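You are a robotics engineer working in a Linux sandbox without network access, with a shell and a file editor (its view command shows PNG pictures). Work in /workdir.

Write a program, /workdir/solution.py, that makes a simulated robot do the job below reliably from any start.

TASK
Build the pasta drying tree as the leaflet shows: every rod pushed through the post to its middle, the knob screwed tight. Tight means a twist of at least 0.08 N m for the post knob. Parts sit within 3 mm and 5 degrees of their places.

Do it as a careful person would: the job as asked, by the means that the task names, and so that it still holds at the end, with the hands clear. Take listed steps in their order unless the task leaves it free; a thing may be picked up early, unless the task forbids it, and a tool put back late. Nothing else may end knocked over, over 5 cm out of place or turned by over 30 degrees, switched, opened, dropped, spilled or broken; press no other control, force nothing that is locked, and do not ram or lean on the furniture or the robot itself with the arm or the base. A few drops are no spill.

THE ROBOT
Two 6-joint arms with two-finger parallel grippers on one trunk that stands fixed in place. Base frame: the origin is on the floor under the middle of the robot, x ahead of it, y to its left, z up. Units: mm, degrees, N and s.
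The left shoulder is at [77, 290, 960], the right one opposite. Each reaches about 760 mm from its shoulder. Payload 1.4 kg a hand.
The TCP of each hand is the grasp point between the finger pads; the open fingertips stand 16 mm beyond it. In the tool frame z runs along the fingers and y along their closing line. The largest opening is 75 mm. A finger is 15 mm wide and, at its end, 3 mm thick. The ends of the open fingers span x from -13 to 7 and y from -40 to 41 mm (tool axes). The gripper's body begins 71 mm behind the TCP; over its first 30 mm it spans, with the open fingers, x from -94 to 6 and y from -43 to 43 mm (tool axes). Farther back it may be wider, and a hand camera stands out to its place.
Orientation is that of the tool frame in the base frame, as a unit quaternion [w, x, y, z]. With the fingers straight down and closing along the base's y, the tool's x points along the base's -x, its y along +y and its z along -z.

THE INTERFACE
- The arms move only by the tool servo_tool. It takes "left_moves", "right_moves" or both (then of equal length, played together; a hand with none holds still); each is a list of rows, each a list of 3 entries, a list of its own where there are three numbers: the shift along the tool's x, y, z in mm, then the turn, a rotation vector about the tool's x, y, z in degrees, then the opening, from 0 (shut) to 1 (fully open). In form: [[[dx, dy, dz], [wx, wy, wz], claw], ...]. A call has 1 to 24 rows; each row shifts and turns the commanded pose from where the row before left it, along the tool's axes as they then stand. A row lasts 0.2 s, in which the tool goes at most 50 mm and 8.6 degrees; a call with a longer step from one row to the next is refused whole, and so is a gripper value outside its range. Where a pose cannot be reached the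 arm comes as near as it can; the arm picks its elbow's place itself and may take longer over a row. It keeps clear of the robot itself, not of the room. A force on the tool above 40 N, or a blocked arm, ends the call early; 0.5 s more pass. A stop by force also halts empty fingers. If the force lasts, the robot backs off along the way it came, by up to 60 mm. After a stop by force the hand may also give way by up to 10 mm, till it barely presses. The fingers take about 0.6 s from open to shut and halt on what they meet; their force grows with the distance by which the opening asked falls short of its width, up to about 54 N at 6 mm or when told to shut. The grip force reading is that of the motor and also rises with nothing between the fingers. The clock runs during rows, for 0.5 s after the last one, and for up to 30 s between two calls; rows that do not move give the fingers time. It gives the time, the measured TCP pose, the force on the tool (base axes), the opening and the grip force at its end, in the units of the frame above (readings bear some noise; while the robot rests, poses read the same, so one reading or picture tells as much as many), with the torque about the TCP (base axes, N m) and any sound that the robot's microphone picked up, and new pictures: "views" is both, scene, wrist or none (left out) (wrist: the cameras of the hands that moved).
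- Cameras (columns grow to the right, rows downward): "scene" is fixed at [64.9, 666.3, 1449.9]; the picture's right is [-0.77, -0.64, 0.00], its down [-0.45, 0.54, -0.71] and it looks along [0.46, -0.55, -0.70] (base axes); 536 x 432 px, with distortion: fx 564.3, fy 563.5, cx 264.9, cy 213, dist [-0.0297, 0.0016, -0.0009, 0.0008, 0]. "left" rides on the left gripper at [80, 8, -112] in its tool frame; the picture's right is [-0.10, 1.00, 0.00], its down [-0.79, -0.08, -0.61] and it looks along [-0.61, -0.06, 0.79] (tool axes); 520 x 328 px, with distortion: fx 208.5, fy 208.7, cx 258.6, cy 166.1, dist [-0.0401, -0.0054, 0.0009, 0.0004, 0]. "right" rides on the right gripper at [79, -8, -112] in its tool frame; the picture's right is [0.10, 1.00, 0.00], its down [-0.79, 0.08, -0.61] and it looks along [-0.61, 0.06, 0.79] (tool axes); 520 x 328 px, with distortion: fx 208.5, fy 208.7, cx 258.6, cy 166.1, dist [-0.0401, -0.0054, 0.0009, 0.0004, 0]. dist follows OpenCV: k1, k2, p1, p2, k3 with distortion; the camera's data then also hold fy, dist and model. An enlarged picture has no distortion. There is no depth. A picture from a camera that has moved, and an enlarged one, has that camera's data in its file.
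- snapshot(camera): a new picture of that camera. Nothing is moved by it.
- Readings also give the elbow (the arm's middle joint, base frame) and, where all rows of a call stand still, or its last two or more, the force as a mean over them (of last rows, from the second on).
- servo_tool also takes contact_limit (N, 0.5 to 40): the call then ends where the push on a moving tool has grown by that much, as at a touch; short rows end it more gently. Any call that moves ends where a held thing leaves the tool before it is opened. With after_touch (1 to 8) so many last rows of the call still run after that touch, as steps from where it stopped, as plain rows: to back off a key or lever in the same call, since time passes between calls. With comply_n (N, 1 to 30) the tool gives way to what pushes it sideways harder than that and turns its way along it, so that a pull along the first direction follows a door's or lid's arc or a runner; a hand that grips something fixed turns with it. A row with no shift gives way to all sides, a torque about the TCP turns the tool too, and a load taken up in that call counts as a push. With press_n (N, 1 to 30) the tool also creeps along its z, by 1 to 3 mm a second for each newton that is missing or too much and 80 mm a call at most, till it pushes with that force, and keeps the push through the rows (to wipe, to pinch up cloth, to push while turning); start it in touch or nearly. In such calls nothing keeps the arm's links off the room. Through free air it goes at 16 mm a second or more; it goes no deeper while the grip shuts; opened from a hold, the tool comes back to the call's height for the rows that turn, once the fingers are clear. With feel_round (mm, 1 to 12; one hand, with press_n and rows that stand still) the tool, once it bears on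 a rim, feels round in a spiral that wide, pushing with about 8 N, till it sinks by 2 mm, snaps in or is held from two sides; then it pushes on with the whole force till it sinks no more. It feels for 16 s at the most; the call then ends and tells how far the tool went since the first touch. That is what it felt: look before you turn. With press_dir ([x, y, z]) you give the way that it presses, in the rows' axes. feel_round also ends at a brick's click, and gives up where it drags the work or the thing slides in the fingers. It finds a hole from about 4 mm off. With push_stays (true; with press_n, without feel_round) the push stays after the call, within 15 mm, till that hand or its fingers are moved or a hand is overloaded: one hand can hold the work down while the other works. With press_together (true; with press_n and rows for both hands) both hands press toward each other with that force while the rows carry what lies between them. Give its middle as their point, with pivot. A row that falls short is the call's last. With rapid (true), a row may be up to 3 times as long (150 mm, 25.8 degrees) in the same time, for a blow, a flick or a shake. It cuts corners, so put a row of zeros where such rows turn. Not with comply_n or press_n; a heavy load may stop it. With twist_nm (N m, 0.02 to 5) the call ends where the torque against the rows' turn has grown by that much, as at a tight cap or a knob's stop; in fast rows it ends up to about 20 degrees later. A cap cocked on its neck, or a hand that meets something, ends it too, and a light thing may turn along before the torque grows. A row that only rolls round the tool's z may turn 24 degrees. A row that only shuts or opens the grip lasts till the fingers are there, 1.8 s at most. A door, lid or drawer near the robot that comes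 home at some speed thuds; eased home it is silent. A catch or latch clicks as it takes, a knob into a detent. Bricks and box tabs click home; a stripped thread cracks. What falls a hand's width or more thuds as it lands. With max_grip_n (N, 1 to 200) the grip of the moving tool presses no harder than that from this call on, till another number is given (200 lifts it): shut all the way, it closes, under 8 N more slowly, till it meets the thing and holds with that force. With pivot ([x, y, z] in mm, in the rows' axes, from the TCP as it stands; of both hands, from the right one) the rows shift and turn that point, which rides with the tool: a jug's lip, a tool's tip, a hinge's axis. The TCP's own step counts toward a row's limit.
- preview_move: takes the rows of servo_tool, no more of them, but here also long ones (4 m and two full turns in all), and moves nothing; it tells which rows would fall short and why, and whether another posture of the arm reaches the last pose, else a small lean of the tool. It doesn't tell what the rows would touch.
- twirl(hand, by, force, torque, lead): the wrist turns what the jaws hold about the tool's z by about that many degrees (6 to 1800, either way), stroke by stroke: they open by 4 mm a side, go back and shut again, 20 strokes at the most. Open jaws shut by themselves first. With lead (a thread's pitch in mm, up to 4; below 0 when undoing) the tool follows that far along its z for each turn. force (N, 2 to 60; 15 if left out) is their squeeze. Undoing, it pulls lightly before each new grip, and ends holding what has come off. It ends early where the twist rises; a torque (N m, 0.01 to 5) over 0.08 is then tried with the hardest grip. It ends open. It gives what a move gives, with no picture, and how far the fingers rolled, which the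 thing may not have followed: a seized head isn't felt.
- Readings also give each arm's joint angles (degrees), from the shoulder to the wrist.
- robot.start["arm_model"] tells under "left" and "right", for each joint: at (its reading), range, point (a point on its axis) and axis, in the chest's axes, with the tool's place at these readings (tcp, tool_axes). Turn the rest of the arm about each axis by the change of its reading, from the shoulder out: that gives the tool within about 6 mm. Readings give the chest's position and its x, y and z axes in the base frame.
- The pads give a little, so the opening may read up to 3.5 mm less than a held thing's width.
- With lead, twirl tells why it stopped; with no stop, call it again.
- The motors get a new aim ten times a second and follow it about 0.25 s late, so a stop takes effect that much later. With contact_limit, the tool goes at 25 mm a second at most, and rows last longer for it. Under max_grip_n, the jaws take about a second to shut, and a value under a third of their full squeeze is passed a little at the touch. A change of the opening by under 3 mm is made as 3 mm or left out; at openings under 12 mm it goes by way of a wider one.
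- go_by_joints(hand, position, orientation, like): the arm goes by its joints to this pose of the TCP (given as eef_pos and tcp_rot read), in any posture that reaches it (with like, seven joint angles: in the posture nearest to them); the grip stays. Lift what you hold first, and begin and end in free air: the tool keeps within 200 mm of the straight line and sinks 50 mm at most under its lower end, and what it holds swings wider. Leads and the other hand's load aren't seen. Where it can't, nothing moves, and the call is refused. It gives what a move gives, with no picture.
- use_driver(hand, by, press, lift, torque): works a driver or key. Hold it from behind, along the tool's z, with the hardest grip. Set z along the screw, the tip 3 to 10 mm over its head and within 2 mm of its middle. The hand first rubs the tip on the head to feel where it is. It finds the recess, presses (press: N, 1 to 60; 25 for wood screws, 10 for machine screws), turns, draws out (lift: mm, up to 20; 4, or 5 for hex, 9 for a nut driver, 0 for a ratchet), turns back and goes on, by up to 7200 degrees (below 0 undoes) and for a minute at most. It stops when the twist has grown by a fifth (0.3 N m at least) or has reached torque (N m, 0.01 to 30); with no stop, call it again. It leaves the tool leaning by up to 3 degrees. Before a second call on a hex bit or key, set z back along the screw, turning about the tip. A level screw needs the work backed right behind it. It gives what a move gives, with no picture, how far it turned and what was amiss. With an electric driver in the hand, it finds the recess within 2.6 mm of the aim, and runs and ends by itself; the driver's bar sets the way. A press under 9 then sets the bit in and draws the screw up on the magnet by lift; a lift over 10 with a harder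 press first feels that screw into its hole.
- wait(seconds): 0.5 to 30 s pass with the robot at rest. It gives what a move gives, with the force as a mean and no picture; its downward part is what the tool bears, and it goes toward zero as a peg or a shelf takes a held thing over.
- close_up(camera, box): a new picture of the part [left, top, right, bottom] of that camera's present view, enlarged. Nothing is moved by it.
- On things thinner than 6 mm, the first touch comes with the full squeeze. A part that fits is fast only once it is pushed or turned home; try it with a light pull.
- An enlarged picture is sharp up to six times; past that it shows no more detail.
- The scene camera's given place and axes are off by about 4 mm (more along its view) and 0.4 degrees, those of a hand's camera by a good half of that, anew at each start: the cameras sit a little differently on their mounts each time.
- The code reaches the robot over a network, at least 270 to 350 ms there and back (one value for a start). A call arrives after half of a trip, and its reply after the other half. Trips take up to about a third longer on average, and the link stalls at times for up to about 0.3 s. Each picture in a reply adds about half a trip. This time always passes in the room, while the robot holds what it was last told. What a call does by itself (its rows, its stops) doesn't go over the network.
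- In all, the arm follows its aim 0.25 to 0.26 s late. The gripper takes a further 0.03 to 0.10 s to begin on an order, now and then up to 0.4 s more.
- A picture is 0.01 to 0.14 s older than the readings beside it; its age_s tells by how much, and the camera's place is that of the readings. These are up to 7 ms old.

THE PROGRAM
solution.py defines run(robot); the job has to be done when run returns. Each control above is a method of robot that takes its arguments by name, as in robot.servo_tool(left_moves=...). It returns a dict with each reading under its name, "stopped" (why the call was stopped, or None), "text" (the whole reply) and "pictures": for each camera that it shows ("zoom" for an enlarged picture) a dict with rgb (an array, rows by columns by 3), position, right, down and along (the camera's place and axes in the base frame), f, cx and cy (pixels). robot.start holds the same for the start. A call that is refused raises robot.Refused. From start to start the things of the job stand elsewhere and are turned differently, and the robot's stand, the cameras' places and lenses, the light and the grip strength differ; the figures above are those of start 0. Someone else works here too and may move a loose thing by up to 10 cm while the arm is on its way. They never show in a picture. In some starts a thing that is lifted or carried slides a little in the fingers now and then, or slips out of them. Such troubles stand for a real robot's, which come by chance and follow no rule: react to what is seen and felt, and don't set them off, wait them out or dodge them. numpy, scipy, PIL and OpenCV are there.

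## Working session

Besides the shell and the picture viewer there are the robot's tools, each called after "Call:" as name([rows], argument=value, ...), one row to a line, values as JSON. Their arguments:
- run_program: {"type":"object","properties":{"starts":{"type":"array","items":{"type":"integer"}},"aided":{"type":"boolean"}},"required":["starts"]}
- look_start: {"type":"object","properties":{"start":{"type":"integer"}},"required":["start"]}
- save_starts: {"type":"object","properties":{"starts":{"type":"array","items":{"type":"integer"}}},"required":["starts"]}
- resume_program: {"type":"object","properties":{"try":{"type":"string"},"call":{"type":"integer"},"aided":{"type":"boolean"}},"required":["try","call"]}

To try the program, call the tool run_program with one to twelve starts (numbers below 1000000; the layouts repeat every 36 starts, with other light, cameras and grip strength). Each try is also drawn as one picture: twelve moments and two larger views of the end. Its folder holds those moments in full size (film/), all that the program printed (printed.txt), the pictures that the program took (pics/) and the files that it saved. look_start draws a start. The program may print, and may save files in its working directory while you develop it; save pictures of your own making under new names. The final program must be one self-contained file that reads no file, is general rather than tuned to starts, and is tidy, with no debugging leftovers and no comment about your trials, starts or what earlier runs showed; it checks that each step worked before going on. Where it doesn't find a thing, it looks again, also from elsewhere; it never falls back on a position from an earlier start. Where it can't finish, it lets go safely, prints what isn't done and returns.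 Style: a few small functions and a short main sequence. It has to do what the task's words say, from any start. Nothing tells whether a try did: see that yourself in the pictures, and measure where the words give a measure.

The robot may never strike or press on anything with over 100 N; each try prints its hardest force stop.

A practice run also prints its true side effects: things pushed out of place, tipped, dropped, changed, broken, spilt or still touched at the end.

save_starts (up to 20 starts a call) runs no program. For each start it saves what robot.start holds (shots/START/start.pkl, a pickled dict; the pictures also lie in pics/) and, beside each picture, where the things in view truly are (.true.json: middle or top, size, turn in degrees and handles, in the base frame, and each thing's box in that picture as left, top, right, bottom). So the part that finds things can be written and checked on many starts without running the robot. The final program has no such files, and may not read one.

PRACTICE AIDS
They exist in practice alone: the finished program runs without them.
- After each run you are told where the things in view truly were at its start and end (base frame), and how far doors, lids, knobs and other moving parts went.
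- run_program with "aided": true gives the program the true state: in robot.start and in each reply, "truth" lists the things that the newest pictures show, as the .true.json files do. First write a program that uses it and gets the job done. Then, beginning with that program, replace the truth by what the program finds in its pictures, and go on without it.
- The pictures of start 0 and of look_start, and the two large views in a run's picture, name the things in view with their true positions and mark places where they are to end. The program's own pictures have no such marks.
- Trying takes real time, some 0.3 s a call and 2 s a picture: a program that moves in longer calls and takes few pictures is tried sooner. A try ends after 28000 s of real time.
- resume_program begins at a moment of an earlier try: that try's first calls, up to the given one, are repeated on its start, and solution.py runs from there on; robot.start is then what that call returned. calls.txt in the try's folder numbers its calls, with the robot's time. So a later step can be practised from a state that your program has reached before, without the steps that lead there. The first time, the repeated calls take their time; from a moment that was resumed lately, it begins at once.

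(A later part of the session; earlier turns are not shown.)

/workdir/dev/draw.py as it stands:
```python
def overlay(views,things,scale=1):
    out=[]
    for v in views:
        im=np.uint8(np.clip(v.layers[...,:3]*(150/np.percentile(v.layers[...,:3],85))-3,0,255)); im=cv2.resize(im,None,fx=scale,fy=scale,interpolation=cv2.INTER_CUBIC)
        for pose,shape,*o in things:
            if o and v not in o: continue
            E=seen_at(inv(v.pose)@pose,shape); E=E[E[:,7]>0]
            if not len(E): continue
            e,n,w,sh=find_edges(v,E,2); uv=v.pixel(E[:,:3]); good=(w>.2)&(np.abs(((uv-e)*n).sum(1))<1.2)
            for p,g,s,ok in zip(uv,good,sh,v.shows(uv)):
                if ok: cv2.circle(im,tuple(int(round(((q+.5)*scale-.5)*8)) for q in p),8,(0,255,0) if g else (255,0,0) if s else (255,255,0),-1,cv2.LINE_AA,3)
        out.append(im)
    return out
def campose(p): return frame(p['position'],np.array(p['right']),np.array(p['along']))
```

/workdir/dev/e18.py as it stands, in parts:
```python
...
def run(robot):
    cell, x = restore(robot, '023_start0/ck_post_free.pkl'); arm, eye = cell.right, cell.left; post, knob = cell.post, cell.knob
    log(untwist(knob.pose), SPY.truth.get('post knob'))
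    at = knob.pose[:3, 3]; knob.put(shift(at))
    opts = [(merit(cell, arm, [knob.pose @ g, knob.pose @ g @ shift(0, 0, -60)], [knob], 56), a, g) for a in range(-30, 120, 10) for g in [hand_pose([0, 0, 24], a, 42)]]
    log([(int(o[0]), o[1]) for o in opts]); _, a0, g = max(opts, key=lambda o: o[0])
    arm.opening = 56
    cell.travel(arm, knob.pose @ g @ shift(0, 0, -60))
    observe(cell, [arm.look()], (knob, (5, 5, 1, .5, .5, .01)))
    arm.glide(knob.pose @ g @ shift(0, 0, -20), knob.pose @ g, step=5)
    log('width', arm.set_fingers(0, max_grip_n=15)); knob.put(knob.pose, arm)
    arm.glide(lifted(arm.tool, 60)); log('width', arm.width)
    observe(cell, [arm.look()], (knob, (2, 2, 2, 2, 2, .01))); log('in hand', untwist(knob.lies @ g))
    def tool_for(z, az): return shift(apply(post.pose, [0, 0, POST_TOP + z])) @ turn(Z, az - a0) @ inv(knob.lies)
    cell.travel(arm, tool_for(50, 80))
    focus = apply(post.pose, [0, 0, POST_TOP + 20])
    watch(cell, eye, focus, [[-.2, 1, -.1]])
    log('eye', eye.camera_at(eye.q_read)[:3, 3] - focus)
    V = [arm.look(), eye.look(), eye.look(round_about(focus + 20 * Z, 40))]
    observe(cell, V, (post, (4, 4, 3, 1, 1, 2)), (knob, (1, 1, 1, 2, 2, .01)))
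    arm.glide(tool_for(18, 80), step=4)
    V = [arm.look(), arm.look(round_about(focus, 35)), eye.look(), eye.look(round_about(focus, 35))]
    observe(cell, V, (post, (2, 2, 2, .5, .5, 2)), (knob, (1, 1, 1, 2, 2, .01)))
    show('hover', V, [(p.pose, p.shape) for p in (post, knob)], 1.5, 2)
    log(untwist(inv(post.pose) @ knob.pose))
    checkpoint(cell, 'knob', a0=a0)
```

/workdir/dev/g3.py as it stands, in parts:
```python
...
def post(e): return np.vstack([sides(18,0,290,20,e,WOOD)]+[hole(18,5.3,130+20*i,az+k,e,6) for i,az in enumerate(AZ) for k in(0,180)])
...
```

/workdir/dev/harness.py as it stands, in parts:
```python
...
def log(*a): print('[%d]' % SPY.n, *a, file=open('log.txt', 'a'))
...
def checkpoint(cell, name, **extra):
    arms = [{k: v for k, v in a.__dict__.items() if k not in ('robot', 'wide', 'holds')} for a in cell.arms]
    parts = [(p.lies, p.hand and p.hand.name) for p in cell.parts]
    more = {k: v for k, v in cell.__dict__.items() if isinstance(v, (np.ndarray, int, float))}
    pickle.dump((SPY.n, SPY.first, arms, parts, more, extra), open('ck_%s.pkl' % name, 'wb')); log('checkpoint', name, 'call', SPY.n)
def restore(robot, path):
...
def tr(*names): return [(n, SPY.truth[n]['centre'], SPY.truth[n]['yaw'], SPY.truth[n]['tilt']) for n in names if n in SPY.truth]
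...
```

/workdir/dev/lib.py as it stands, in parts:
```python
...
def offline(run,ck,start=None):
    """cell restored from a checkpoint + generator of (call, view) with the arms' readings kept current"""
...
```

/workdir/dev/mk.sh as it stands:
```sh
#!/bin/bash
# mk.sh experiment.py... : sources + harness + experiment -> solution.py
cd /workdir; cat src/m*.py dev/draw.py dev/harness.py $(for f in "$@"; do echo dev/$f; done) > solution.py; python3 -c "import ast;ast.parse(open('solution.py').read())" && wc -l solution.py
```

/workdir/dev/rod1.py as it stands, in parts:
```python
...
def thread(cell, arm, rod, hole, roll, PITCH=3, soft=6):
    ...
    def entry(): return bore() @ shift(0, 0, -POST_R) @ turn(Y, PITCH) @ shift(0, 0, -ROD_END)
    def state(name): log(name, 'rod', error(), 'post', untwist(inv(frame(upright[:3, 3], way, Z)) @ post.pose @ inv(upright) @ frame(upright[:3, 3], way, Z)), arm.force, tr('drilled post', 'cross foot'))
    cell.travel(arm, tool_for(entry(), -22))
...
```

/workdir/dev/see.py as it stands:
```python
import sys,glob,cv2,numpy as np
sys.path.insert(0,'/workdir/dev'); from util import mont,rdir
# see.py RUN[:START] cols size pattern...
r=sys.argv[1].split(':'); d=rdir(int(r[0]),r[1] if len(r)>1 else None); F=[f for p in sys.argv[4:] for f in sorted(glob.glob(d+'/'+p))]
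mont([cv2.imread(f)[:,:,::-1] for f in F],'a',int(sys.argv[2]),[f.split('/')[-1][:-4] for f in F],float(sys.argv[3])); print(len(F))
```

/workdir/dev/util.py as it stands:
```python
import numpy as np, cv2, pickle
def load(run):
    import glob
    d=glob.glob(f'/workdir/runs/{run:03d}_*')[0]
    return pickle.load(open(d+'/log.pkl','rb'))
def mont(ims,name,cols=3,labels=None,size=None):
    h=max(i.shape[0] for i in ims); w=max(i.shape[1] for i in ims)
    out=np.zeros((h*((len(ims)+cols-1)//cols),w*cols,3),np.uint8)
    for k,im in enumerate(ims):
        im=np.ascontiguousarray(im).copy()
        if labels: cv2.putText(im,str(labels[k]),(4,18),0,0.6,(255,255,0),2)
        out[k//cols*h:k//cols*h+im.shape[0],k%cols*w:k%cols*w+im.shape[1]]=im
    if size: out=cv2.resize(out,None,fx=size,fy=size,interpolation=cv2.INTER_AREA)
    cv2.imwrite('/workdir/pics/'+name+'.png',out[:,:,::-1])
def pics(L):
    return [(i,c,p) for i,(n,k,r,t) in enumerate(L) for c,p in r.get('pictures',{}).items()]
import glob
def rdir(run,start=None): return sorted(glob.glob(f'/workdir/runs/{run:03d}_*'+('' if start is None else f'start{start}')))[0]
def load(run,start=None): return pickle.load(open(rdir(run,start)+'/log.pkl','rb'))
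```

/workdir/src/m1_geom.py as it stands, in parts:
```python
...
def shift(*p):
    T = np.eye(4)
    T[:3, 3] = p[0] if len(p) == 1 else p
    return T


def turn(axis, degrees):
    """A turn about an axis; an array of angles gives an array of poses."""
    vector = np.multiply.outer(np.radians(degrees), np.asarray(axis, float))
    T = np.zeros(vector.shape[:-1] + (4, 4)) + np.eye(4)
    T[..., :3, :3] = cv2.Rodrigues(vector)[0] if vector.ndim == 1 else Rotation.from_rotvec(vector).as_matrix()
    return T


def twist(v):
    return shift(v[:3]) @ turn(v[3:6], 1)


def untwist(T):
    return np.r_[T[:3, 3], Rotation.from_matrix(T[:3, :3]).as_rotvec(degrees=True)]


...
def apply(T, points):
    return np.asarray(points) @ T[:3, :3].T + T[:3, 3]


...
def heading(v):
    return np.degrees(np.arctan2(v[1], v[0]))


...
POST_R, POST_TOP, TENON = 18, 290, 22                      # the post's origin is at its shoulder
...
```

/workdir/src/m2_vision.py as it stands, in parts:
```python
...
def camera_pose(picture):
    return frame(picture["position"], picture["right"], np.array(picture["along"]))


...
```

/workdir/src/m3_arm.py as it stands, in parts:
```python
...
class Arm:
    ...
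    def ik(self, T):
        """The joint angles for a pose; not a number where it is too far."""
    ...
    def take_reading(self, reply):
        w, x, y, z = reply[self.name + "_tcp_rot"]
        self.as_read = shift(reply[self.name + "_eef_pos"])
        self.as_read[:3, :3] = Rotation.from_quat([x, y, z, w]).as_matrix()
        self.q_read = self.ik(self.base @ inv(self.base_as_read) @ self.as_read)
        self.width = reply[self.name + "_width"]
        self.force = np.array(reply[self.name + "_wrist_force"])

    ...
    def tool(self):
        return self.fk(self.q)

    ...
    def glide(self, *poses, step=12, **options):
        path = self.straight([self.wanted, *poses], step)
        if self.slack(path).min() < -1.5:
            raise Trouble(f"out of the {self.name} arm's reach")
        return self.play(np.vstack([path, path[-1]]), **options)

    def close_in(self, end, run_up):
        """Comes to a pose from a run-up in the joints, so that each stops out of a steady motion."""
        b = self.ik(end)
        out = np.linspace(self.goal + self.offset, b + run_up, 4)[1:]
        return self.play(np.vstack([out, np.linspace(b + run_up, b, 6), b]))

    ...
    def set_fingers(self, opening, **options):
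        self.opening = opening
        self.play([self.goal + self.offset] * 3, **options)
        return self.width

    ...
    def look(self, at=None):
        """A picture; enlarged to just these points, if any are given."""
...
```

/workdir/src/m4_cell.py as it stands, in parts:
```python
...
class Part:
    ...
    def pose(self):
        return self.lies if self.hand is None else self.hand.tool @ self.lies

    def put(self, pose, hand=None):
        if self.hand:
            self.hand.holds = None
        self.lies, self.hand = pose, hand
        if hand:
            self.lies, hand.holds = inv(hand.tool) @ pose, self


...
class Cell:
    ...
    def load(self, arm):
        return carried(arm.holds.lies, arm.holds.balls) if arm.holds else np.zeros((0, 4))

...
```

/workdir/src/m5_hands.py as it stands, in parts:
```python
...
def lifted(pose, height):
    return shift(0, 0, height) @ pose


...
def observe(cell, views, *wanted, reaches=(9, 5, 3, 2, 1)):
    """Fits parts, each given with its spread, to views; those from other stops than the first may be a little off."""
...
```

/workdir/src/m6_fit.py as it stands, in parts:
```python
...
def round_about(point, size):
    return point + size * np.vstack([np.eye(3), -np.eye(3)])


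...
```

Call:
resume_program(try="023_start0", call=126, aided=true)

```text
start 0: the program ran to its end; ended at 301 s after 8 calls; force stops 0; side effects: pasta knob is still touched; picture: runs/027_start0/film.png
truly, at the start (base frame, mm): lower foot middle [411.0, 28.0, 764.0], turned 4.0 degrees; cross foot middle [450.0, 241.0, 764.0], turned 10.0 degrees; drilled post middle [622.0, 46.0, 774.0], turned -138.0 degrees; drying rod middle [488.0, 398.0, 765.0], turned -1.0 degrees; drying rod middle [487.0, 358.0, 765.0], turned -1.0 degrees; drying rod middle [487.0, 318.0, 765.0], turned -1.0 degrees; drying rod middle [482.0, -152.0, 765.0], turned -1.0 degrees; drying rod middle [481.0, -192.0, 765.0], turned -1.0 degrees; drying rod middle [481.0, -232.0, 765.0], turned -1.0 degrees; drying rod middle [480.0, -272.0, 765.0], turned -1.0 degrees; drying rod middle [480.0, -312.0, 765.0], turned -1.0 degrees; post knob middle [397.0, -80.0, 771.0], turned 164.0 degrees; dowel board middle [484.0, 43.0, 757.0], turned -91.0 degrees
truly, at the end (base frame, mm): lower foot middle [414.0, 46.0, 764.0], turned -32.0 degrees; cross foot middle [414.0, 46.0, 764.0], turned -121.0 degrees; drilled post middle [414.0, 46.0, 916.0], turned -33.0 degrees; drying rod middle [488.0, 398.0, 765.0], turned -1.0 degrees; drying rod middle [487.0, 358.0, 765.0], turned -1.0 degrees; drying rod middle [487.0, 318.0, 765.0], turned -1.0 degrees; drying rod middle [482.0, -152.0, 765.0], turned -1.0 degrees; drying rod middle [481.0, -192.0, 765.0], turned -1.0 degrees; drying rod middle [481.0, -232.0, 765.0], turned -1.0 degrees; drying rod middle [480.0, -272.0, 765.0], turned -1.0 degrees; drying rod middle [480.0, -312.0, 765.0], turned -1.0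 degrees; post knob middle [395.0, -83.0, 831.0], turned 164.0 degrees; dowel board middle [484.0, 43.0, 757.0], turned -91.0 degrees
```

```bash
cd /workdir; cut -c1-420 runs/027_start0/log.txt;  python3 dev/see.py 27 1 1 'o*hover*'
```

```text
[126] [400.26 -80.69 752.5   -0.56  -1.12   0.13] {'name': 'post knob', 'centre': [397.0, -80.0, 771.0], 'size': [34.0, 34.0, 38.0], 'yaw': 164.0, 'tilt': 0, 'foot_top_z': [752.0, 790.0]}
[126] [(31, -30), (30, -20), (24, -10), (19, 0), (13, 10), (8, 20), (3, 30), (-1, 40), (-6, 50), (-7, 60), (-2, 70), (4, 80), (4, 90), (6, 100), (12, 110)]
[130] observe ['knob'] [1.2, 2.0, -0.3, -0.0, 0.0, 0.0] [(45, 0.92)]
[132] width 32.5
[133] width 32.5
[134] observe ['knob'] [-2.3, -2.6, 0.7, 0.2, -0.2, -0.0] [(42, 0.82)]
[134] in hand [-4.31  0.59 -3.75 -0.56 -0.41  0.77]
[134] Traceback (most recent call last):
  File "solution.py", line 1134, in run
    try: f(robot)
         ~^^^^^^^
  File "solution.py", line 1153, in run
    cell.travel(arm, tool_for(50, 80))
    ~~~~~~~~~~~^^^^^^^^^^^^^^^^^^^^^^^
  File "solution.py", line 790, in travel
    raise Trouble(f"out of the {arm.name} arm's reach")
<run_path>.Trouble: out of the right arm's reach
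Traceback (most recent call last):
  File "/workdir/dev/see.py", line 5, in <module>
    mont([cv2.imread(f)[:,:,::-1] for f in F],'a',int(sys.argv[2]),[f.split('/')[-1][:-4] for f in F],float(sys.argv[3])); print(len(F))
    ~~~~^^^^^^^^^^^^^^^^^^^^^^^^^^^^^^^^^^^^^^^^^^^^^^^^^^^^^^^^^^^^^^^^^^^^^^^^^^^^^^^^^^^^^^^^^^^^^^^^^^^^^^^^^^^^^^^^^
  File "/workdir/dev/util.py", line 7, in mont
    h=max(i.shape[0] for i in ims); w=max(i.shape[1] for i in ims)
ValueError: max() iterable argument is empty
```

View /workdir/pics/a.png

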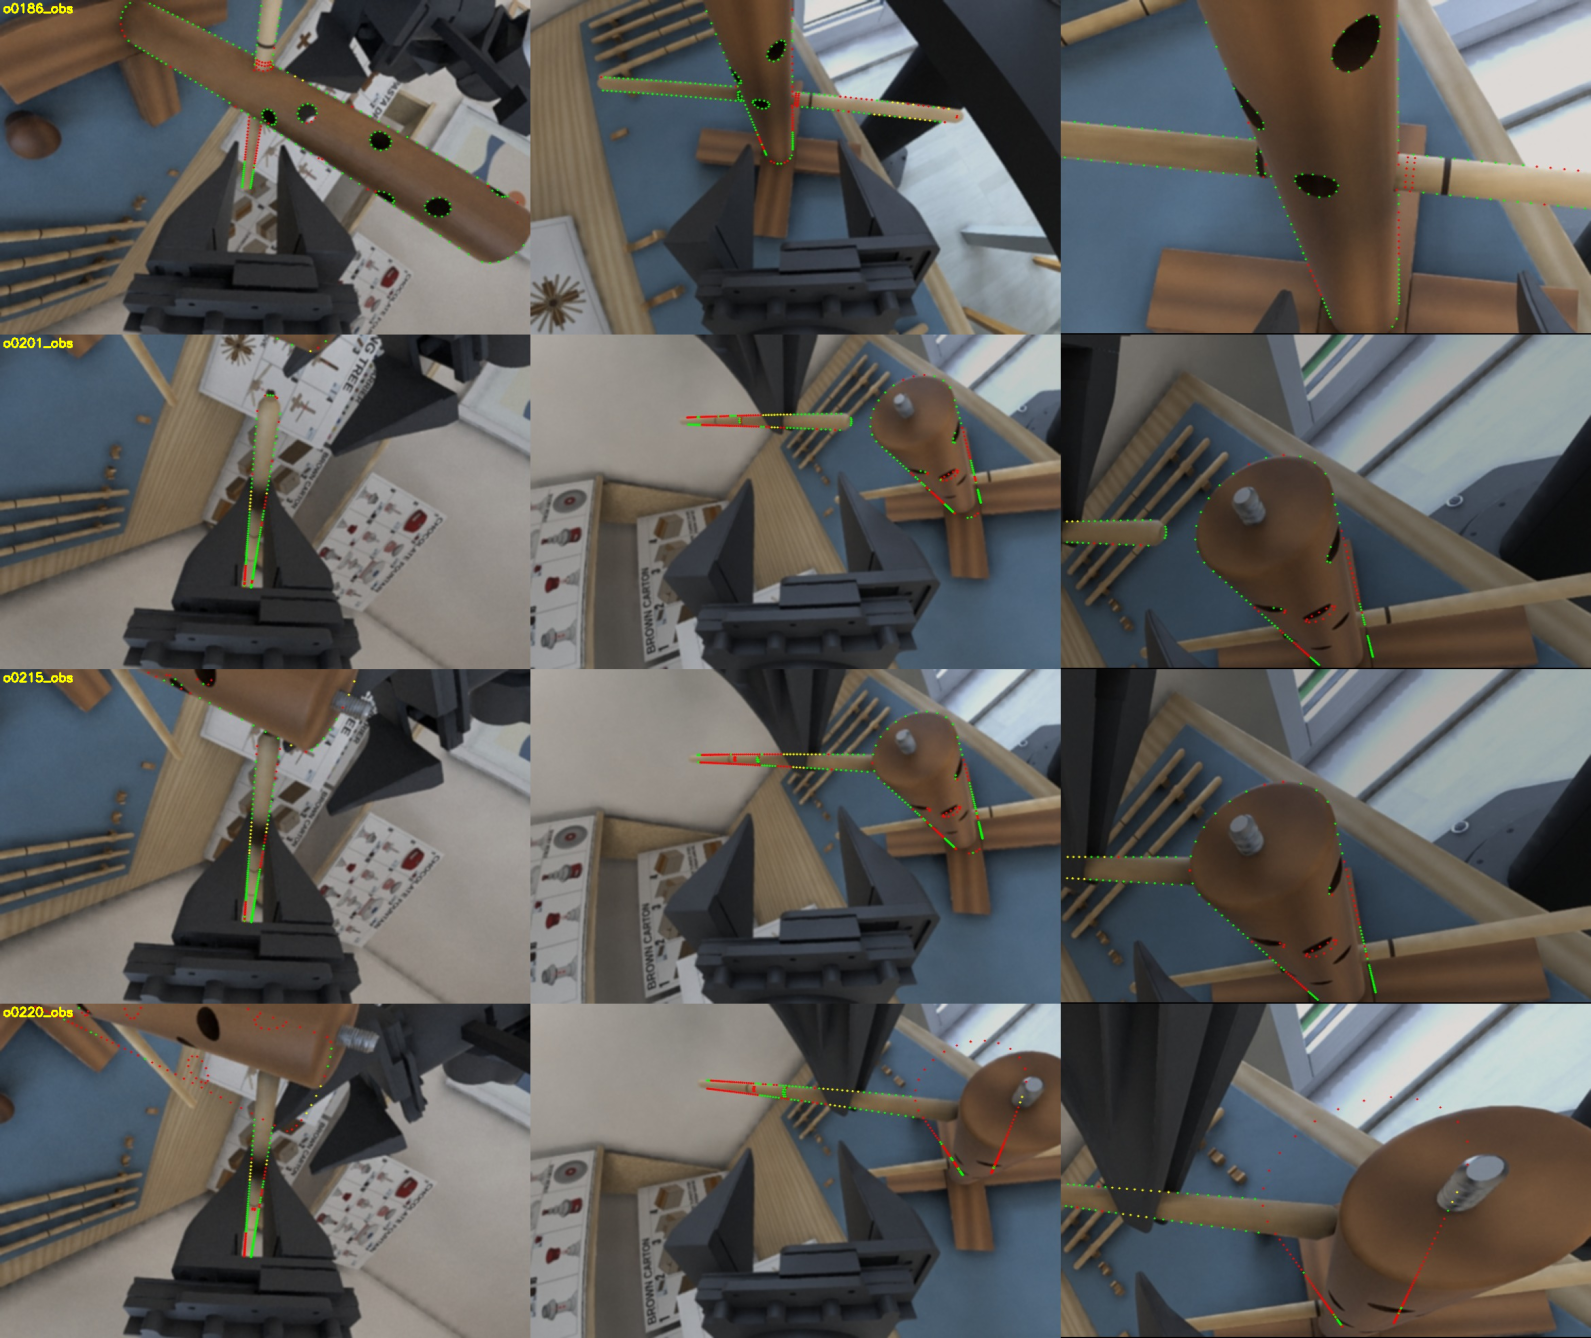

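```bash
cd /workdir; sed -i 's/tool_for(50, 80)/tool_for(38, 55)/; s/tool_for(18, 80)/tool_for(18, 70)/' dev/e18.py; dev/mk.sh e18.py
```

```text
1164 solution.py
```

Call:
resume_program(try="023_start0", call=126, aided=true)

```text
start 0: the program ran to its end; ended at 327 s after 21 calls; force stops 0; side effects: pasta knob is still touched; picture: runs/028_start0/film.png
truly, at the start (base frame, mm): lower foot middle [411.0, 28.0, 764.0], turned 4.0 degrees; cross foot middle [450.0, 241.0, 764.0], turned 10.0 degrees; drilled post middle [622.0, 46.0, 774.0], turned -138.0 degrees; drying rod middle [488.0, 398.0, 765.0], turned -1.0 degrees; drying rod middle [487.0, 358.0, 765.0], turned -1.0 degrees; drying rod middle [487.0, 318.0, 765.0], turned -1.0 degrees; drying rod middle [482.0, -152.0, 765.0], turned -1.0 degrees; drying rod middle [481.0, -192.0, 765.0], turned -1.0 degrees; drying rod middle [481.0, -232.0, 765.0], turned -1.0 degrees; drying rod middle [480.0, -272.0, 765.0], turned -1.0 degrees; drying rod middle [480.0, -312.0, 765.0], turned -1.0 degrees; post knob middle [397.0, -80.0, 771.0], turned 164.0 degrees; dowel board middle [484.0, 43.0, 757.0], turned -91.0 degrees
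truly, at the end (base frame, mm): lower foot middle [414.0, 46.0, 764.0], turned -32.0 degrees; cross foot middle [414.0, 46.0, 764.0], turned -121.0 degrees; drilled post middle [414.0, 46.0, 916.0], turned -33.0 degrees; drying rod middle [488.0, 398.0, 765.0], turned -1.0 degrees; drying rod middle [487.0, 358.0, 765.0], turned -1.0 degrees; drying rod middle [487.0, 318.0, 765.0], turned -1.0 degrees; drying rod middle [482.0, -152.0, 765.0], turned -1.0 degrees; drying rod middle [481.0, -192.0, 765.0], turned -1.0 degrees; drying rod middle [481.0, -232.0, 765.0], turned -1.0 degrees; drying rod middle [480.0, -272.0, 765.0], turned -1.0 degrees; drying rod middle [480.0, -312.0, 765.0], turned -1.0 degrees; post knob middle [416.0, 48.0, 1100.0], turned -96.0 degrees; dowel board middle [484.0, 43.0, 757.0], turned -91.0 degrees
```

```bash
cd /workdir; cut -c1-320 runs/028_start0/log.txt | tail -n +6;  python3 dev/see.py 28 1 .9 'o*hover*'
```

```text
[134] observe ['knob'] [-2.5, -2.7, 0.7, 0.1, -0.2, 0.0] [(44, 0.88)]
[134] in hand [-4.37  0.61 -4.27 -0.63 -0.44  0.48]
[139] eye [-17.31 145.08 -21.32]
[142] observe ['post', 'knob'] [-0.8, -2.0, -0.6, 0.5, -1.1, 0.2, -0.5, 0.4, 0.0, 0.0, 0.1, -0.0, -0.6, -1.2, 3.0, 0.2, -0.3, 0.3] [(39, 0.85), (46, 0.94), (34, 0.76), (41, 0.77)]
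[147] observe ['post', 'knob'] [-0.9, 0.1, 0.1, -0.1, -0.1, 2.3, -0.1, 0.2, 0.2, 0.2, 0.2, -0.0, -0.9, 0.7, -0.7, 0.1, 0.2, -0.1] [(67, 0.82), (88, 0.87), (49, 0.84), (21, 0.7)]
[147] [  0.1   -0.47 305.5    0.27   0.91 -51.47]
[147] checkpoint knob call 147
1
```

View /workdir/pics/a.png

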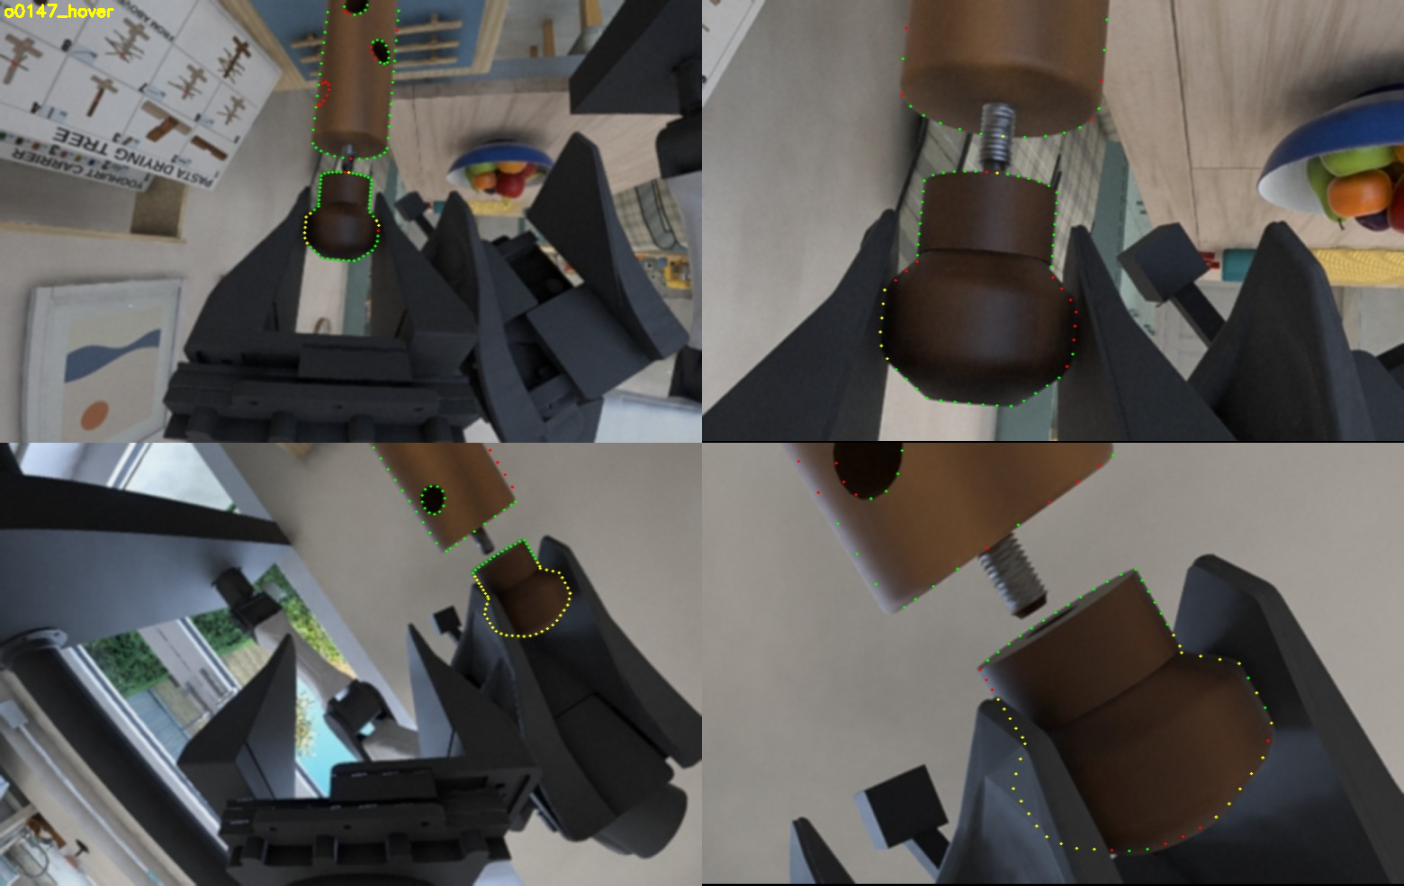

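```bash
cd /workdir; cat > dev/e19.py <<'E'
def extra(r): return [l for l in r['text'].split('\n') if not l.startswith(('left', 'right', 'chest', 't:'))]
@guarded
def run(robot):
    cell, x = restore(robot, '028_start0/ck_knob.pkl'); arm, eye = cell.right, cell.left; post, knob = cell.post, cell.knob; a0 = x['a0']
    lies = knob.lies
    def tool_for(z, az): return shift(apply(post.pose, [0, 0, POST_TOP + z])) @ turn(Z, az - a0) @ inv(lies)
    focus = apply(post.pose, [0, 0, POST_TOP + 10])
    def see(name):
        observe(cell, [arm.look(round_about(focus, 45)), eye.look(round_about(focus, 45))], (post, (2, 2, 1, .5, .5, 1)), (knob, (1, 1, 1, 2, 2, .01)), reaches=(5, 3, 2, 1))
        log(name, error(), arm.force, tr('post knob', 'drilled post'))
    def error(): return untwist(inv(post.pose @ shift(0, 0, POST_TOP)) @ knob.pose)
    run_up, lags = arm.run_up(tool_for(25, 70), tool_for(14, 70)), [untwist(inv(arm.tool) @ arm.wanted)]
    for _ in range(8):
        arm.close_in(tool_for(14, 70) @ twist(np.mean(lags[-3:], 0)), run_up)
        lags.append(untwist(inv(arm.tool) @ arm.wanted)); log('  by readings', error())
        if norm(error()[:2]) < .7:
            see('by sight'); lies = knob.lies
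            if norm(error()[:2]) < .7: break
    g = arm.wanted
    for d in (4, 7, 10):
        r = arm.glide(lifted(g, -d), step=2); log(extra(r)); see('down %d' % d)
    checkpoint(cell, 'knob_on', a0=a0)
    arm.press = apply(knob.lies, [0, 0, 0]), -1.5 * Z
    z = error()[2]
    r = arm.glide(*[tool_for(z - 1, a) for a in range(60, 9, -10)], step=30); log(extra(r)); see('turned')
    arm.press = None
    knob.put(knob.pose); arm.set_fingers(46); see('open')
    for k in range(40):
        z = error()[2]
        arm.glide(*[tool_for(z, a) for a in range(20, 71, 10)], step=30)
        arm.set_fingers(0, max_grip_n=8)
        r = arm.glide(*[tool_for(z, a) for a in range(60, 9, -10)], step=30); log(extra(r), arm.width, r['right_moment'])
        arm.set_fingers(46)
        if k % 4 == 0: see('stroke %d' % k)
        if knob.pose[2, 3] < 1000: break
E
dev/mk.sh e19.py
```

```text
1172 solution.py
```

Call:
resume_program(try="028_start0", call=147, aided=true)

```text
start 0: the program ran to its end; ended at 828 s after 205 calls; force stops 0; side effects: none; picture: runs/029_start0/film.png
truly, at the start (base frame, mm): lower foot middle [411.0, 28.0, 764.0], turned 4.0 degrees; cross foot middle [450.0, 241.0, 764.0], turned 10.0 degrees; drilled post middle [622.0, 46.0, 774.0], turned -138.0 degrees; drying rod middle [488.0, 398.0, 765.0], turned -1.0 degrees; drying rod middle [487.0, 358.0, 765.0], turned -1.0 degrees; drying rod middle [487.0, 318.0, 765.0], turned -1.0 degrees; drying rod middle [482.0, -152.0, 765.0], turned -1.0 degrees; drying rod middle [481.0, -192.0, 765.0], turned -1.0 degrees; drying rod middle [481.0, -232.0, 765.0], turned -1.0 degrees; drying rod middle [480.0, -272.0, 765.0], turned -1.0 degrees; drying rod middle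 [480.0, -312.0, 765.0], turned -1.0 degrees; post knob middle [397.0, -80.0, 771.0], turned 164.0 degrees; dowel board middle [484.0, 43.0, 757.0], turned -91.0 degrees
truly, at the end (base frame, mm): lower foot middle [421.0, 37.0, 764.0], turned 155.0 degrees; cross foot middle [421.0, 37.0, 764.0], turned 65.0 degrees; drilled post middle [421.0, 37.0, 916.0], turned 154.0 degrees; drying rod middle [488.0, 398.0, 765.0], turned -1.0 degrees; drying rod middle [487.0, 358.0, 765.0], turned -1.0 degrees; drying rod middle [487.0, 318.0, 765.0], turned -1.0 degrees; drying rod middle [482.0, -152.0, 765.0], turned -1.0 degrees; drying rod middle [481.0, -192.0, 765.0], turned -1.0 degrees; drying rod middle [481.0, -232.0, 765.0], turned -1.0 degrees; drying rod middle [480.0, -272.0, 765.0], turned -1.0 degrees; drying rod middle [480.0, -312.0, 765.0], turned -1.0 degrees; post knob middle [421.0, 37.0, 1085.0], turned 88.0 degrees; dowel board middle [484.0, 43.0, 757.0], turned -91.0 degrees
```

```bash
cd /workdir; grep -v observe runs/029_start0/log.txt | cut -c1-220 | sed "s/'drilled post', //; s/'post knob', //"
```

```text
[148]   by readings [  2.19   0.58  15.57  -0.65  -0.03 -50.62]
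[149]   by readings [  1.11  -0.17  15.36  -0.44   0.13 -50.87]
[150]   by readings [  0.33   0.46  14.34  -0.65   0.36 -51.  ]
[152] by sight [ -2.75  -0.17  14.45  -2.32   2.31 -50.63] [1.9 1.5 1.1] [([416.0, 45.0, 1099.0], -98.0, 4), ([414.0, 46.0, 916.0], -33.0, 0)]
[153]   by readings [ -0.32  -0.88  14.29  -0.3    0.01 -50.68]
[154]   by readings [  0.61   0.62  13.58   0.08   0.26 -50.65]
[155]   by readings [  0.22   0.04  14.58  -0.02   0.22 -50.76]
[157] by sight [ -0.31   0.12  14.41  -0.63   0.63 -50.6 ] [2.8 1.6 2.1] [([415.0, 46.0, 1099.0], -98.0, 1), ([414.0, 46.0, 916.0], -33.0, 0)]
[158] []
[160] down 4 [ -0.33   0.22  10.86  -0.74   0.68 -50.61] [2.9 1.3 2.5] [([415.0, 46.0, 1095.0], -98.0, 1), ([414.0, 46.0, 916.0], -33.0, 0)]
[161] []
[163] down 7 [ -0.09   0.73   8.13  -0.56   0.9  -50.56] [ 0.8 -1.1 -0.1] [([414.0, 46.0, 1093.0], -98.0, 1), ([414.0, 46.0, 916.0], -33.0, 0)]
[164] []
[166] down 10 [ -0.18   0.45   6.81  -0.83   0.05 -50.54] [3.2 1.9 2.5] [([415.0, 47.0, 1091.0], -98.0, 0), ([415.0, 46.0, 916.0], -33.0, 0)]
[166] checkpoint knob_on call 166
[167] []
[169] turned [  -0.27   -0.09    6.63   -0.17   -0.13 -111.3 ] [ 0.1 -2.5  0.1] [([418.0, 44.0, 1091.0], -159.0, 1), ([416.0, 45.0, 916.0], -33.0, 1)]
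[172] open [  -3.38   -2.73    6.55    0.51   -0.04 -110.94] [-0.5 -3.7 -0.6] [([415.0, 45.0, 1091.0], -159.0, 0), ([415.0, 45.0, 916.0], -33.0, 0)]
[175] [] 32.2 [0.2, 0.05, 0.14]
[178] stroke 0 [  -1.69   -1.66    6.42   -0.13   -1.49 -111.22] [ 0.4 -0.3  0.9] [([416.0, 43.0, 1091.0], 141.0, 1), ([415.0, 44.0, 916.0], -33.0, 1)]
[181] [] 32.2 [0.28, 0.11, 0.11]
[185] [] 32.5 [0.16, 0.05, 0.11]
[189] [] 32.5 [0.14, 0.03, 0.1]
[193] [] 32.5 [0.1, 0.04, 0.09]
[196] stroke 4 [  -3.42   -2.62    5.76    1.41   -0.5  -111.27] [ 1.1 -2.8  0.2] [([415.0, 45.0, 1090.0], -99.0, 0), ([415.0, 45.0, 916.0], -33.0, 0)]
[199] [] 32.5 [0.07, -0.02, 0.11]
[203] [] 32.2 [0.26, 0.11, 0.11]
[207] [] 32.2 [0.3, 0.09, 0.15]
[211] [] 32.2 [0.21, 0.03, 0.09]
[214] stroke 8 [  -1.69   -1.81    5.32    0.1    -1.84 -111.32] [ 0.2 -0.9  0. ] [([416.0, 43.0, 1090.0], 20.0, 0), ([415.0, 45.0, 916.0], -33.0, 0)]
[217] [] 32.5 [0.11, 0.03, 0.09]
[221] [] 32.5 [0.17, 0.08, 0.12]
[225] [] 32.5 [0.11, 0.0, 0.07]
[229] [] 32.5 [0.18, 0.07, 0.13]
[232] stroke 12 [  -1.57   -1.45    4.68   -0.18   -1.11 -111.33] [ 0.3 -2.4 -0.2] [([416.0, 43.0, 1089.0], 141.0, 0), ([415.0, 44.0, 916.0], -33.0, 0)]
[235] [] 32.5 [0.18, 0.04, 0.11]
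[239] [] 32.2 [0.18, 0.01, 0.13]
[243] [] 32.5 [0.21, 0.1, 0.15]
[247] [] 32.5 [0.14, 0.0, 0.11]
[250] stroke 16 [  -0.8    -0.92    4.12   -0.9    -1.73 -111.36] [ 0.2 -3.5 -1.7] [([417.0, 41.0, 1088.0], -99.0, 1), ([416.0, 44.0, 916.0], -33.0, 1)]
[253] [] 32.8 [0.16, 0.01, 0.14]
[257] [] 32.5 [0.13, 0.04, 0.13]
[261] [] 32.8 [0.23, 0.03, 0.13]
[265] [] 32.8 [0.2, 0.04, 0.11]
[268] stroke 20 [  -0.19   -0.08    3.34   -0.37   -0.74 -111.44] [-0.4 -4.4 -1.6] [([417.0, 42.0, 1088.0], 21.0, 1), ([416.0, 44.0, 916.0], -33.0, 1)]
[271] [] 32.5 [0.16, 0.03, 0.11]
[275] [] 32.5 [0.15, 0.0, 0.1]
[279] [] 32.8 [0.14, 0.07, 0.09]
[283] [] 33.0 [0.16, 0.05, 0.12]
[286] stroke 24 [  -0.93   -0.61    2.61   -0.2    -0.49 -111.43] [-1.6 -4.  -1.2] [([417.0, 42.0, 1087.0], 141.0, 1), ([416.0, 44.0, 916.0], -33.0, 1)]
[289] [] 33.0 [0.14, 0.05, 0.12]
[293] [] 32.8 [0.18, 0.0, 0.11]
[297] [] 33.0 [0.11, -0.01, 0.08]
[301] [] 33.0 [0.27, 0.05, 0.11]
[304] stroke 28 [  -0.11   -0.11    2.02   -0.4    -0.74 -111.39] [-0.7 -4.7 -1.4] [([417.0, 41.0, 1086.0], -98.0, 1), ([416.0, 43.0, 916.0], -33.0, 1)]
[307] [] 33.0 [0.21, 0.02, 0.12]
[311] [] 32.8 [0.15, 0.06, 0.09]
[315] [] 33.0 [0.1, 0.0, 0.08]
[319] [] 33.0 [0.14, -0.02, 0.07]
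[322] stroke 32 [  -0.35   -0.29    1.28   -0.19   -0.37 -111.36] [-0.8 -3.4 -2.1] [([417.0, 41.0, 1086.0], 25.0, 1), ([416.0, 43.0, 916.0], -33.0, 1)]
[325] [] 33.3 [0.04, -0.04, 0.04]
[329] [] 33.0 [0.07, -0.03, 0.2]
[333] [] 33.0 [0.01, -0.04, 0.17]
[337] [] 31.7 [0.12, 0.04, 0.08]
[340] stroke 36 [   2.49    1.03    0.49    0.66   -0.18 -111.35] [-1.1 -2.5 -1.3] [([422.0, 41.0, 1085.0], -148.0, 0), ([422.0, 41.0, 916.0], -82.0, 0)]
[343] [] 32.2 [0.05, -0.05, 0.06]
[347] [] 32.5 [0.02, -0.04, 0.15]
[351] [] 32.5 [0.0, 0.0, 0.16]
```

```bash
cd /workdir/dev; cat > t25.py <<'E'
from lib import *
def rd(r,n='right'):
    w,x,y,z=r[n+'_tcp_rot']; T=shift(r[n+'_eef_pos']); T[:3,:3]=Rotation.from_quat([x,y,z,w]).as_matrix(); return T
L=load(29); out=[]
for i,(n,k,r,t) in enumerate(L):
    if n=='servo_tool' and r['right_width']<35 and len(k['right_moves'])>5 and i>25:
        T=rd(r); out.append((round(heading(T[:3,2]),2),r['right_moment'][2]))
print(out[-12:])
cell,x,G=offline(28,'023_start0/ck_post_free.pkl'); L=load(28); a=cell.right
for i,(n,k,r,t) in enumerate(L[1:9]):
    if 'right_eef_pos' in r:
        for row in k.get('right_moves',[]): a.aim=a.aim@twist(np.r_[row[0],row[1]])
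        a.take_reading(r); qa=a.ik(a.base@inv(a.base_as_read)@a.aim); print(n,len(k.get('right_moves',[])),a.tool[:3,3],'q',a.q_read,'aim-q',qa-a.q_read)
E
python3 t25.py
```

```text
[(np.float64(11.14), 0.11), (np.float64(11.23), 0.12), (np.float64(11.06), 0.09), (np.float64(10.94), 0.08), (np.float64(10.73), 0.07), (np.float64(10.8), 0.04), (np.float64(11.19), 0.2), (np.float64(11.05), 0.17), (np.float64(10.83), 0.08), (np.float64(10.68), 0.06), (np.float64(11.38), 0.15), (np.float64(10.87), 0.16)]
servo_tool 24 [ 491.54 -148.59  967.46] q [ 23.86   7.21 113.1    7.84 102.57   5.8 ] aim-q [ 0.45  0.6  -0.14 -0.19  0.74  0.73]
servo_tool 16 [360.62 -57.86 814.92] q [ 54.01  30.58 110.44  31.79 139.79  81.29] aim-q [ 0.29  0.5  -0.13  0.    0.83  0.65]
go_by_joints 0 [360.51 -57.84 814.74] q [ 53.97  30.58 110.41  31.81 139.64  81.23] aim-q [ 0.33  0.49 -0.11 -0.02  0.97  0.71]
servo_tool 14 [399.92 -81.53 773.88] q [ 47.16  36.76 112.77  16.11 138.98  71.76] aim-q [-0.23  0.78  0.07 -0.29 -0.53 -0.42]
servo_tool 3 [398.76 -82.12 770.71] q [ 47.12  37.15 112.84  16.   138.72  71.89] aim-q [-0.19  0.38  0.   -0.18 -0.27 -0.55]
servo_tool 6 [399.24 -82.88 830.05] q [ 46.95  28.79 109.52  28.15 138.63  72.31] aim-q [-0.13 -1.23 -0.17 -0.12 -0.23 -0.24]
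```

```bash
cd /workdir/dev; cat > t26.py <<'E'
from lib import *
def rd(r,n):
    w,x,y,z=r[n+'_tcp_rot']; T=shift(r[n+'_eef_pos']); T[:3,:3]=Rotation.from_quat([x,y,z,w]).as_matrix(); return T
cell,x,G=offline(26,'023_start0/ck_post_free.pkl'); L=load(26); last=L[0][2]; D=[]; F=[]
for n,k,r,t in L[1:]:
    if 'right_eef_pos' in r:
        if n=='servo_tool' and max(np.abs(np.r_[m[0],m[1]]).max() for m in k.get('right_moves',k.get('left_moves')))<1e-3: F.append(np.r_[untwist(inv(rd(last,'right'))@rd(r,'right'))[:3],r['right_width']])
        if 'left_moves' in k: print('left moved; right drift',untwist(inv(rd(last,'right'))@rd(r,'right'))[:3])
        last=r
    elif n=='snapshot':
        a=getattr(cell,k['camera']); D.append(untwist(inv(rd(last,a.name)@a.camera_as_read)@camera_pose(r['pictures'][a.name])))
D=np.array(D); print(np.abs(D).max(0),np.abs(D).mean(0)); print(np.array(F)); print(L[5][2].keys(), L[1][2]['text'])
E
python3 t26.py
```

```text
left moved; right drift [ 0.58 -0.29  0.27]
left moved; right drift [-0.01 -0.53 -0.07]
left moved; right drift [ 0.26  1.16 -0.16]
left moved; right drift [ 0.2  -0.42 -0.17]
left moved; right drift [ 0.  0. -0.]
[0.75 0.57 0.84 0.12 0.12 0.16] [0.35 0.2  0.35 0.05 0.05 0.07]
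[[-3.66  1.85  0.73  9.1 ]
 [ 0.14  0.13  0.68  9.6 ]
 [-2.77  1.1   0.3   9.1 ]
 [-0.31  0.98 -0.06  0.8 ]
 [ 0.    0.   -0.   27.8 ]]
dict_keys(['stopped', 'text', 't', 'left_eef_pos', 'left_tcp_rot', 'left_wrist_force', 'left_moment', 'left_width', 'left_grip_force', 'left_joint angles', 'left_elbow', 'right_eef_pos', 'right_tcp_rot', 'right_wrist_force', 'right_moment', 'right_width', 'right_grip_force', 'right_joint angles', 'right_elbow', "right joints allow a turn about the tool's z of", 'chest position', 'chest axes', 'truth', 'pictures']) t: 285.2
left_eef_pos: [239.2, 270.6, 1003.2]
left_tcp_rot: [0.01, 0.098, 0.995, -0.005]
left_wrist_force: [-0.5, -0.8, -0.2]
left_moment: [0.01, -0.03, 0.02]
left_width: 60.3
left_grip_force: 0.1
left_joint angles: [9.3, -11.0, 0.0, 109.0, 80.8, 89.5, -1.9]
left_elbow: [29.8, 305.0, 1219.0]
right_eef_pos: [389.4, -150.1, 821.5]
right_tcp_rot: [0.135, 0.008, 0.991, -0.016]
right_wrist_force: [-3.5, -0.1, 0.2]
right_moment: [0.03, -0.07, 0.0]
right_width: 28.1
right_grip_force: 0.1
right_joint angles: [25.4, 25.0, 0.0, 110.9, 30.8, 98.5, 25.4]
right_elbow: [178.8, -244.0, 1198.7]
right joints allow a turn about the tool's z of: [90.0, -150.0]
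chest position: [-0.0, -0.1, 960.2]
chest axes: [[1.0, 0.0, 0.0], [0.0, 1.0, 0.0], [0.0, 0.0, 1.0]]
```

```bash
cd /workdir/dev; cat > t27.py <<'E'
from lib import *
cell,x,G=offline(26,'023_start0/ck_post_free.pkl'); L=load(26); a=cell.right
print(L[4][2]['pictures']['right']['position'],L[4][2]['pictures']['right']['along'])
for i,(n,k,r,t) in enumerate(L[1:36]):
    if n=='go_by_joints' and k['hand']=='right':
        w,x,y,z=k['orientation']; a.aim=shift(k['position']); a.aim[:3,:3]=Rotation.from_quat([x,y,z,w]).as_matrix()
    if 'right_eef_pos' in r:
        for row in k.get('right_moves',[]): a.aim=a.aim@twist(np.r_[row[0],row[1]])
        a.take_reading(r)
    elif n=='snapshot' and k['camera']=='right':
        a.as_read=camera_pose(r['pictures']['right'])@inv(a.camera_as_read); a.q_read=a.ik(a.base@inv(a.base_as_read)@a.as_read)
    else: continue
    qa=a.ik(a.base@inv(a.base_as_read)@a.aim); print(n[:5],len(k.get('right_moves',[])),r.get('t'),a.tool[:3,3],'q',a.q_read,'aim-q',qa-a.q_read)
E
python3 t27.py
```

```text
[ 282.7 -151.6  907.9] [ 0.8   0.01 -0.6 ]
servo 24 285.2 [ 390.43 -151.67  819.86] q [ 25.34  24.97 110.84  30.93  98.33  25.29] aim-q [-0.06  0.62 -0.18  0.02  0.62  0.71]
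servo 2 286.5 [ 390.99 -152.68  819.72] q [ 25.35  24.99 110.85  30.95  98.96  26.16] aim-q [-0.1   0.63 -0.21  0.3   0.37  0.5 ]
go_by 0 287.5 [ 390.89 -152.57  819.62] q [ 25.37  24.99 110.87  30.92  98.96  26.18] aim-q [-0.12  0.62 -0.23  0.32  0.36  0.47]
snaps 0 None [ 390.99 -152.41  819.66] q [ 25.41  25.   110.85  30.92  99.03  26.28] aim-q [-0.16  0.62 -0.22  0.32  0.3   0.38]
servo 12 291.5 [ 400.72 -153.91  770.94] q [ 24.62  33.19 111.25  22.72  98.97  25.69] aim-q [-0.2   0.65 -0.4  -1.02 -0.37 -0.43]
servo 3 294.2 [ 404.56 -152.3   771.17] q [ 24.52  33.26 111.13  21.87  98.73  25.55] aim-q [-0.09  0.58 -0.28 -0.17 -0.13 -0.29]
servo 6 296.2 [ 404.64 -153.12  820.67] q [ 24.4   26.99 107.52  31.99  98.71  25.45] aim-q [-0.18 -1.14 -0.39  0.19 -0.35 -0.35]
snaps 0 None [ 405.03 -152.97  820.67] q [ 24.39  27.01 107.5   31.91  98.66  25.38] aim-q [-0.17 -1.16 -0.37  0.27 -0.31 -0.28]
servo 17 301.1 [498.24 -12.23 910.67] q [ 26.75  25.12 113.96 -15.    81.88  70.85] aim-q [ 0.29  0.63  0.42 -1.33 -0.45  0.74]
go_by 0 302.2 [497.85 -11.73 910.67] q [ 26.84  25.1  113.99 -15.02  81.96  70.9 ] aim-q [ 0.2   0.65  0.38 -1.31 -0.52  0.69]
servo 0 307.7 [497.54 -11.34 910.17] q [ 26.86  25.17 114.12 -15.31  81.86  70.86] aim-q [ 0.17  0.58  0.26 -1.02 -0.43  0.73]
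snaps 0 None [498.04 -11.44 910.47] q [ 26.88  25.16 113.95 -15.07  82.03  70.81] aim-q [ 0.15  0.59  0.43 -1.26 -0.6   0.78]
servo 5 311.6 [487.72  -4.85 913.52] q [ 28.74  23.41 116.45 -16.57  84.54  73.25] aim-q [ 0.25 -1.06  0.77 -1.05  0.58  0.44]
snaps 0 None [488.11  -4.98 913.79] q [ 28.7   23.42 116.22 -16.22  84.54  73.15] aim-q [ 0.28 -1.07  1.   -1.39  0.58  0.54]
servo 10 316.3 [484.04  -3.53 913.66] q [ 29.37  22.79 117.43 -17.11  85.62  73.9 ] aim-q [ 0.3  -1.03  0.66 -0.94  0.45  0.37]
snaps 0 None [484.26  -3.61 913.99] q [ 29.36  22.77 117.34 -16.96  85.65  73.85] aim-q [ 0.3  -1.01  0.76 -1.1   0.41  0.42]
servo 24 324.0 [448.14  22.1  914.49] q [ 35.59  19.55 122.35 -19.32  91.01  77.28] aim-q [ 0.11 -1.1   0.66 -0.45 -0.12  0.2 ]
servo 2 325.3 [446.66  23.03 914.37] q [ 35.86  19.42 122.41 -19.12  91.27  77.36] aim-q [ 0.11 -1.1   0.78 -0.7  -0.16  0.26]
snaps 0 None [446.96  22.99 914.85] q [ 35.84  19.39 122.34 -19.05  91.29  77.3 ] aim-q [ 0.12 -1.06  0.85 -0.76 -0.19  0.33]
servo 3 328.8 [445.43  22.74 913.39] q [ 35.86  19.38 122.81 -19.51  91.13  77.44] aim-q [ 0.1  -1.    0.42 -0.11 -0.04  0.21]
snaps 0 None [445.81  22.74 913.77] q [ 35.88  19.36 122.7  -19.38  91.25  77.34] aim-q [ 0.09 -0.98  0.53 -0.24 -0.16  0.31]
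servo 18 335.4 [555.01 -51.57 905.64] q [ 18.53  33.02 102.27  -8.97  74.64  70.62] aim-q [-0.01  0.84 -0.93  0.78 -0.24 -0.25]
snaps 0 None [555.47 -51.86 905.89] q [ 18.51  33.02 102.15  -8.85  74.7   70.43] aim-q [ 0.01  0.84 -0.8   0.66 -0.3  -0.06]
```

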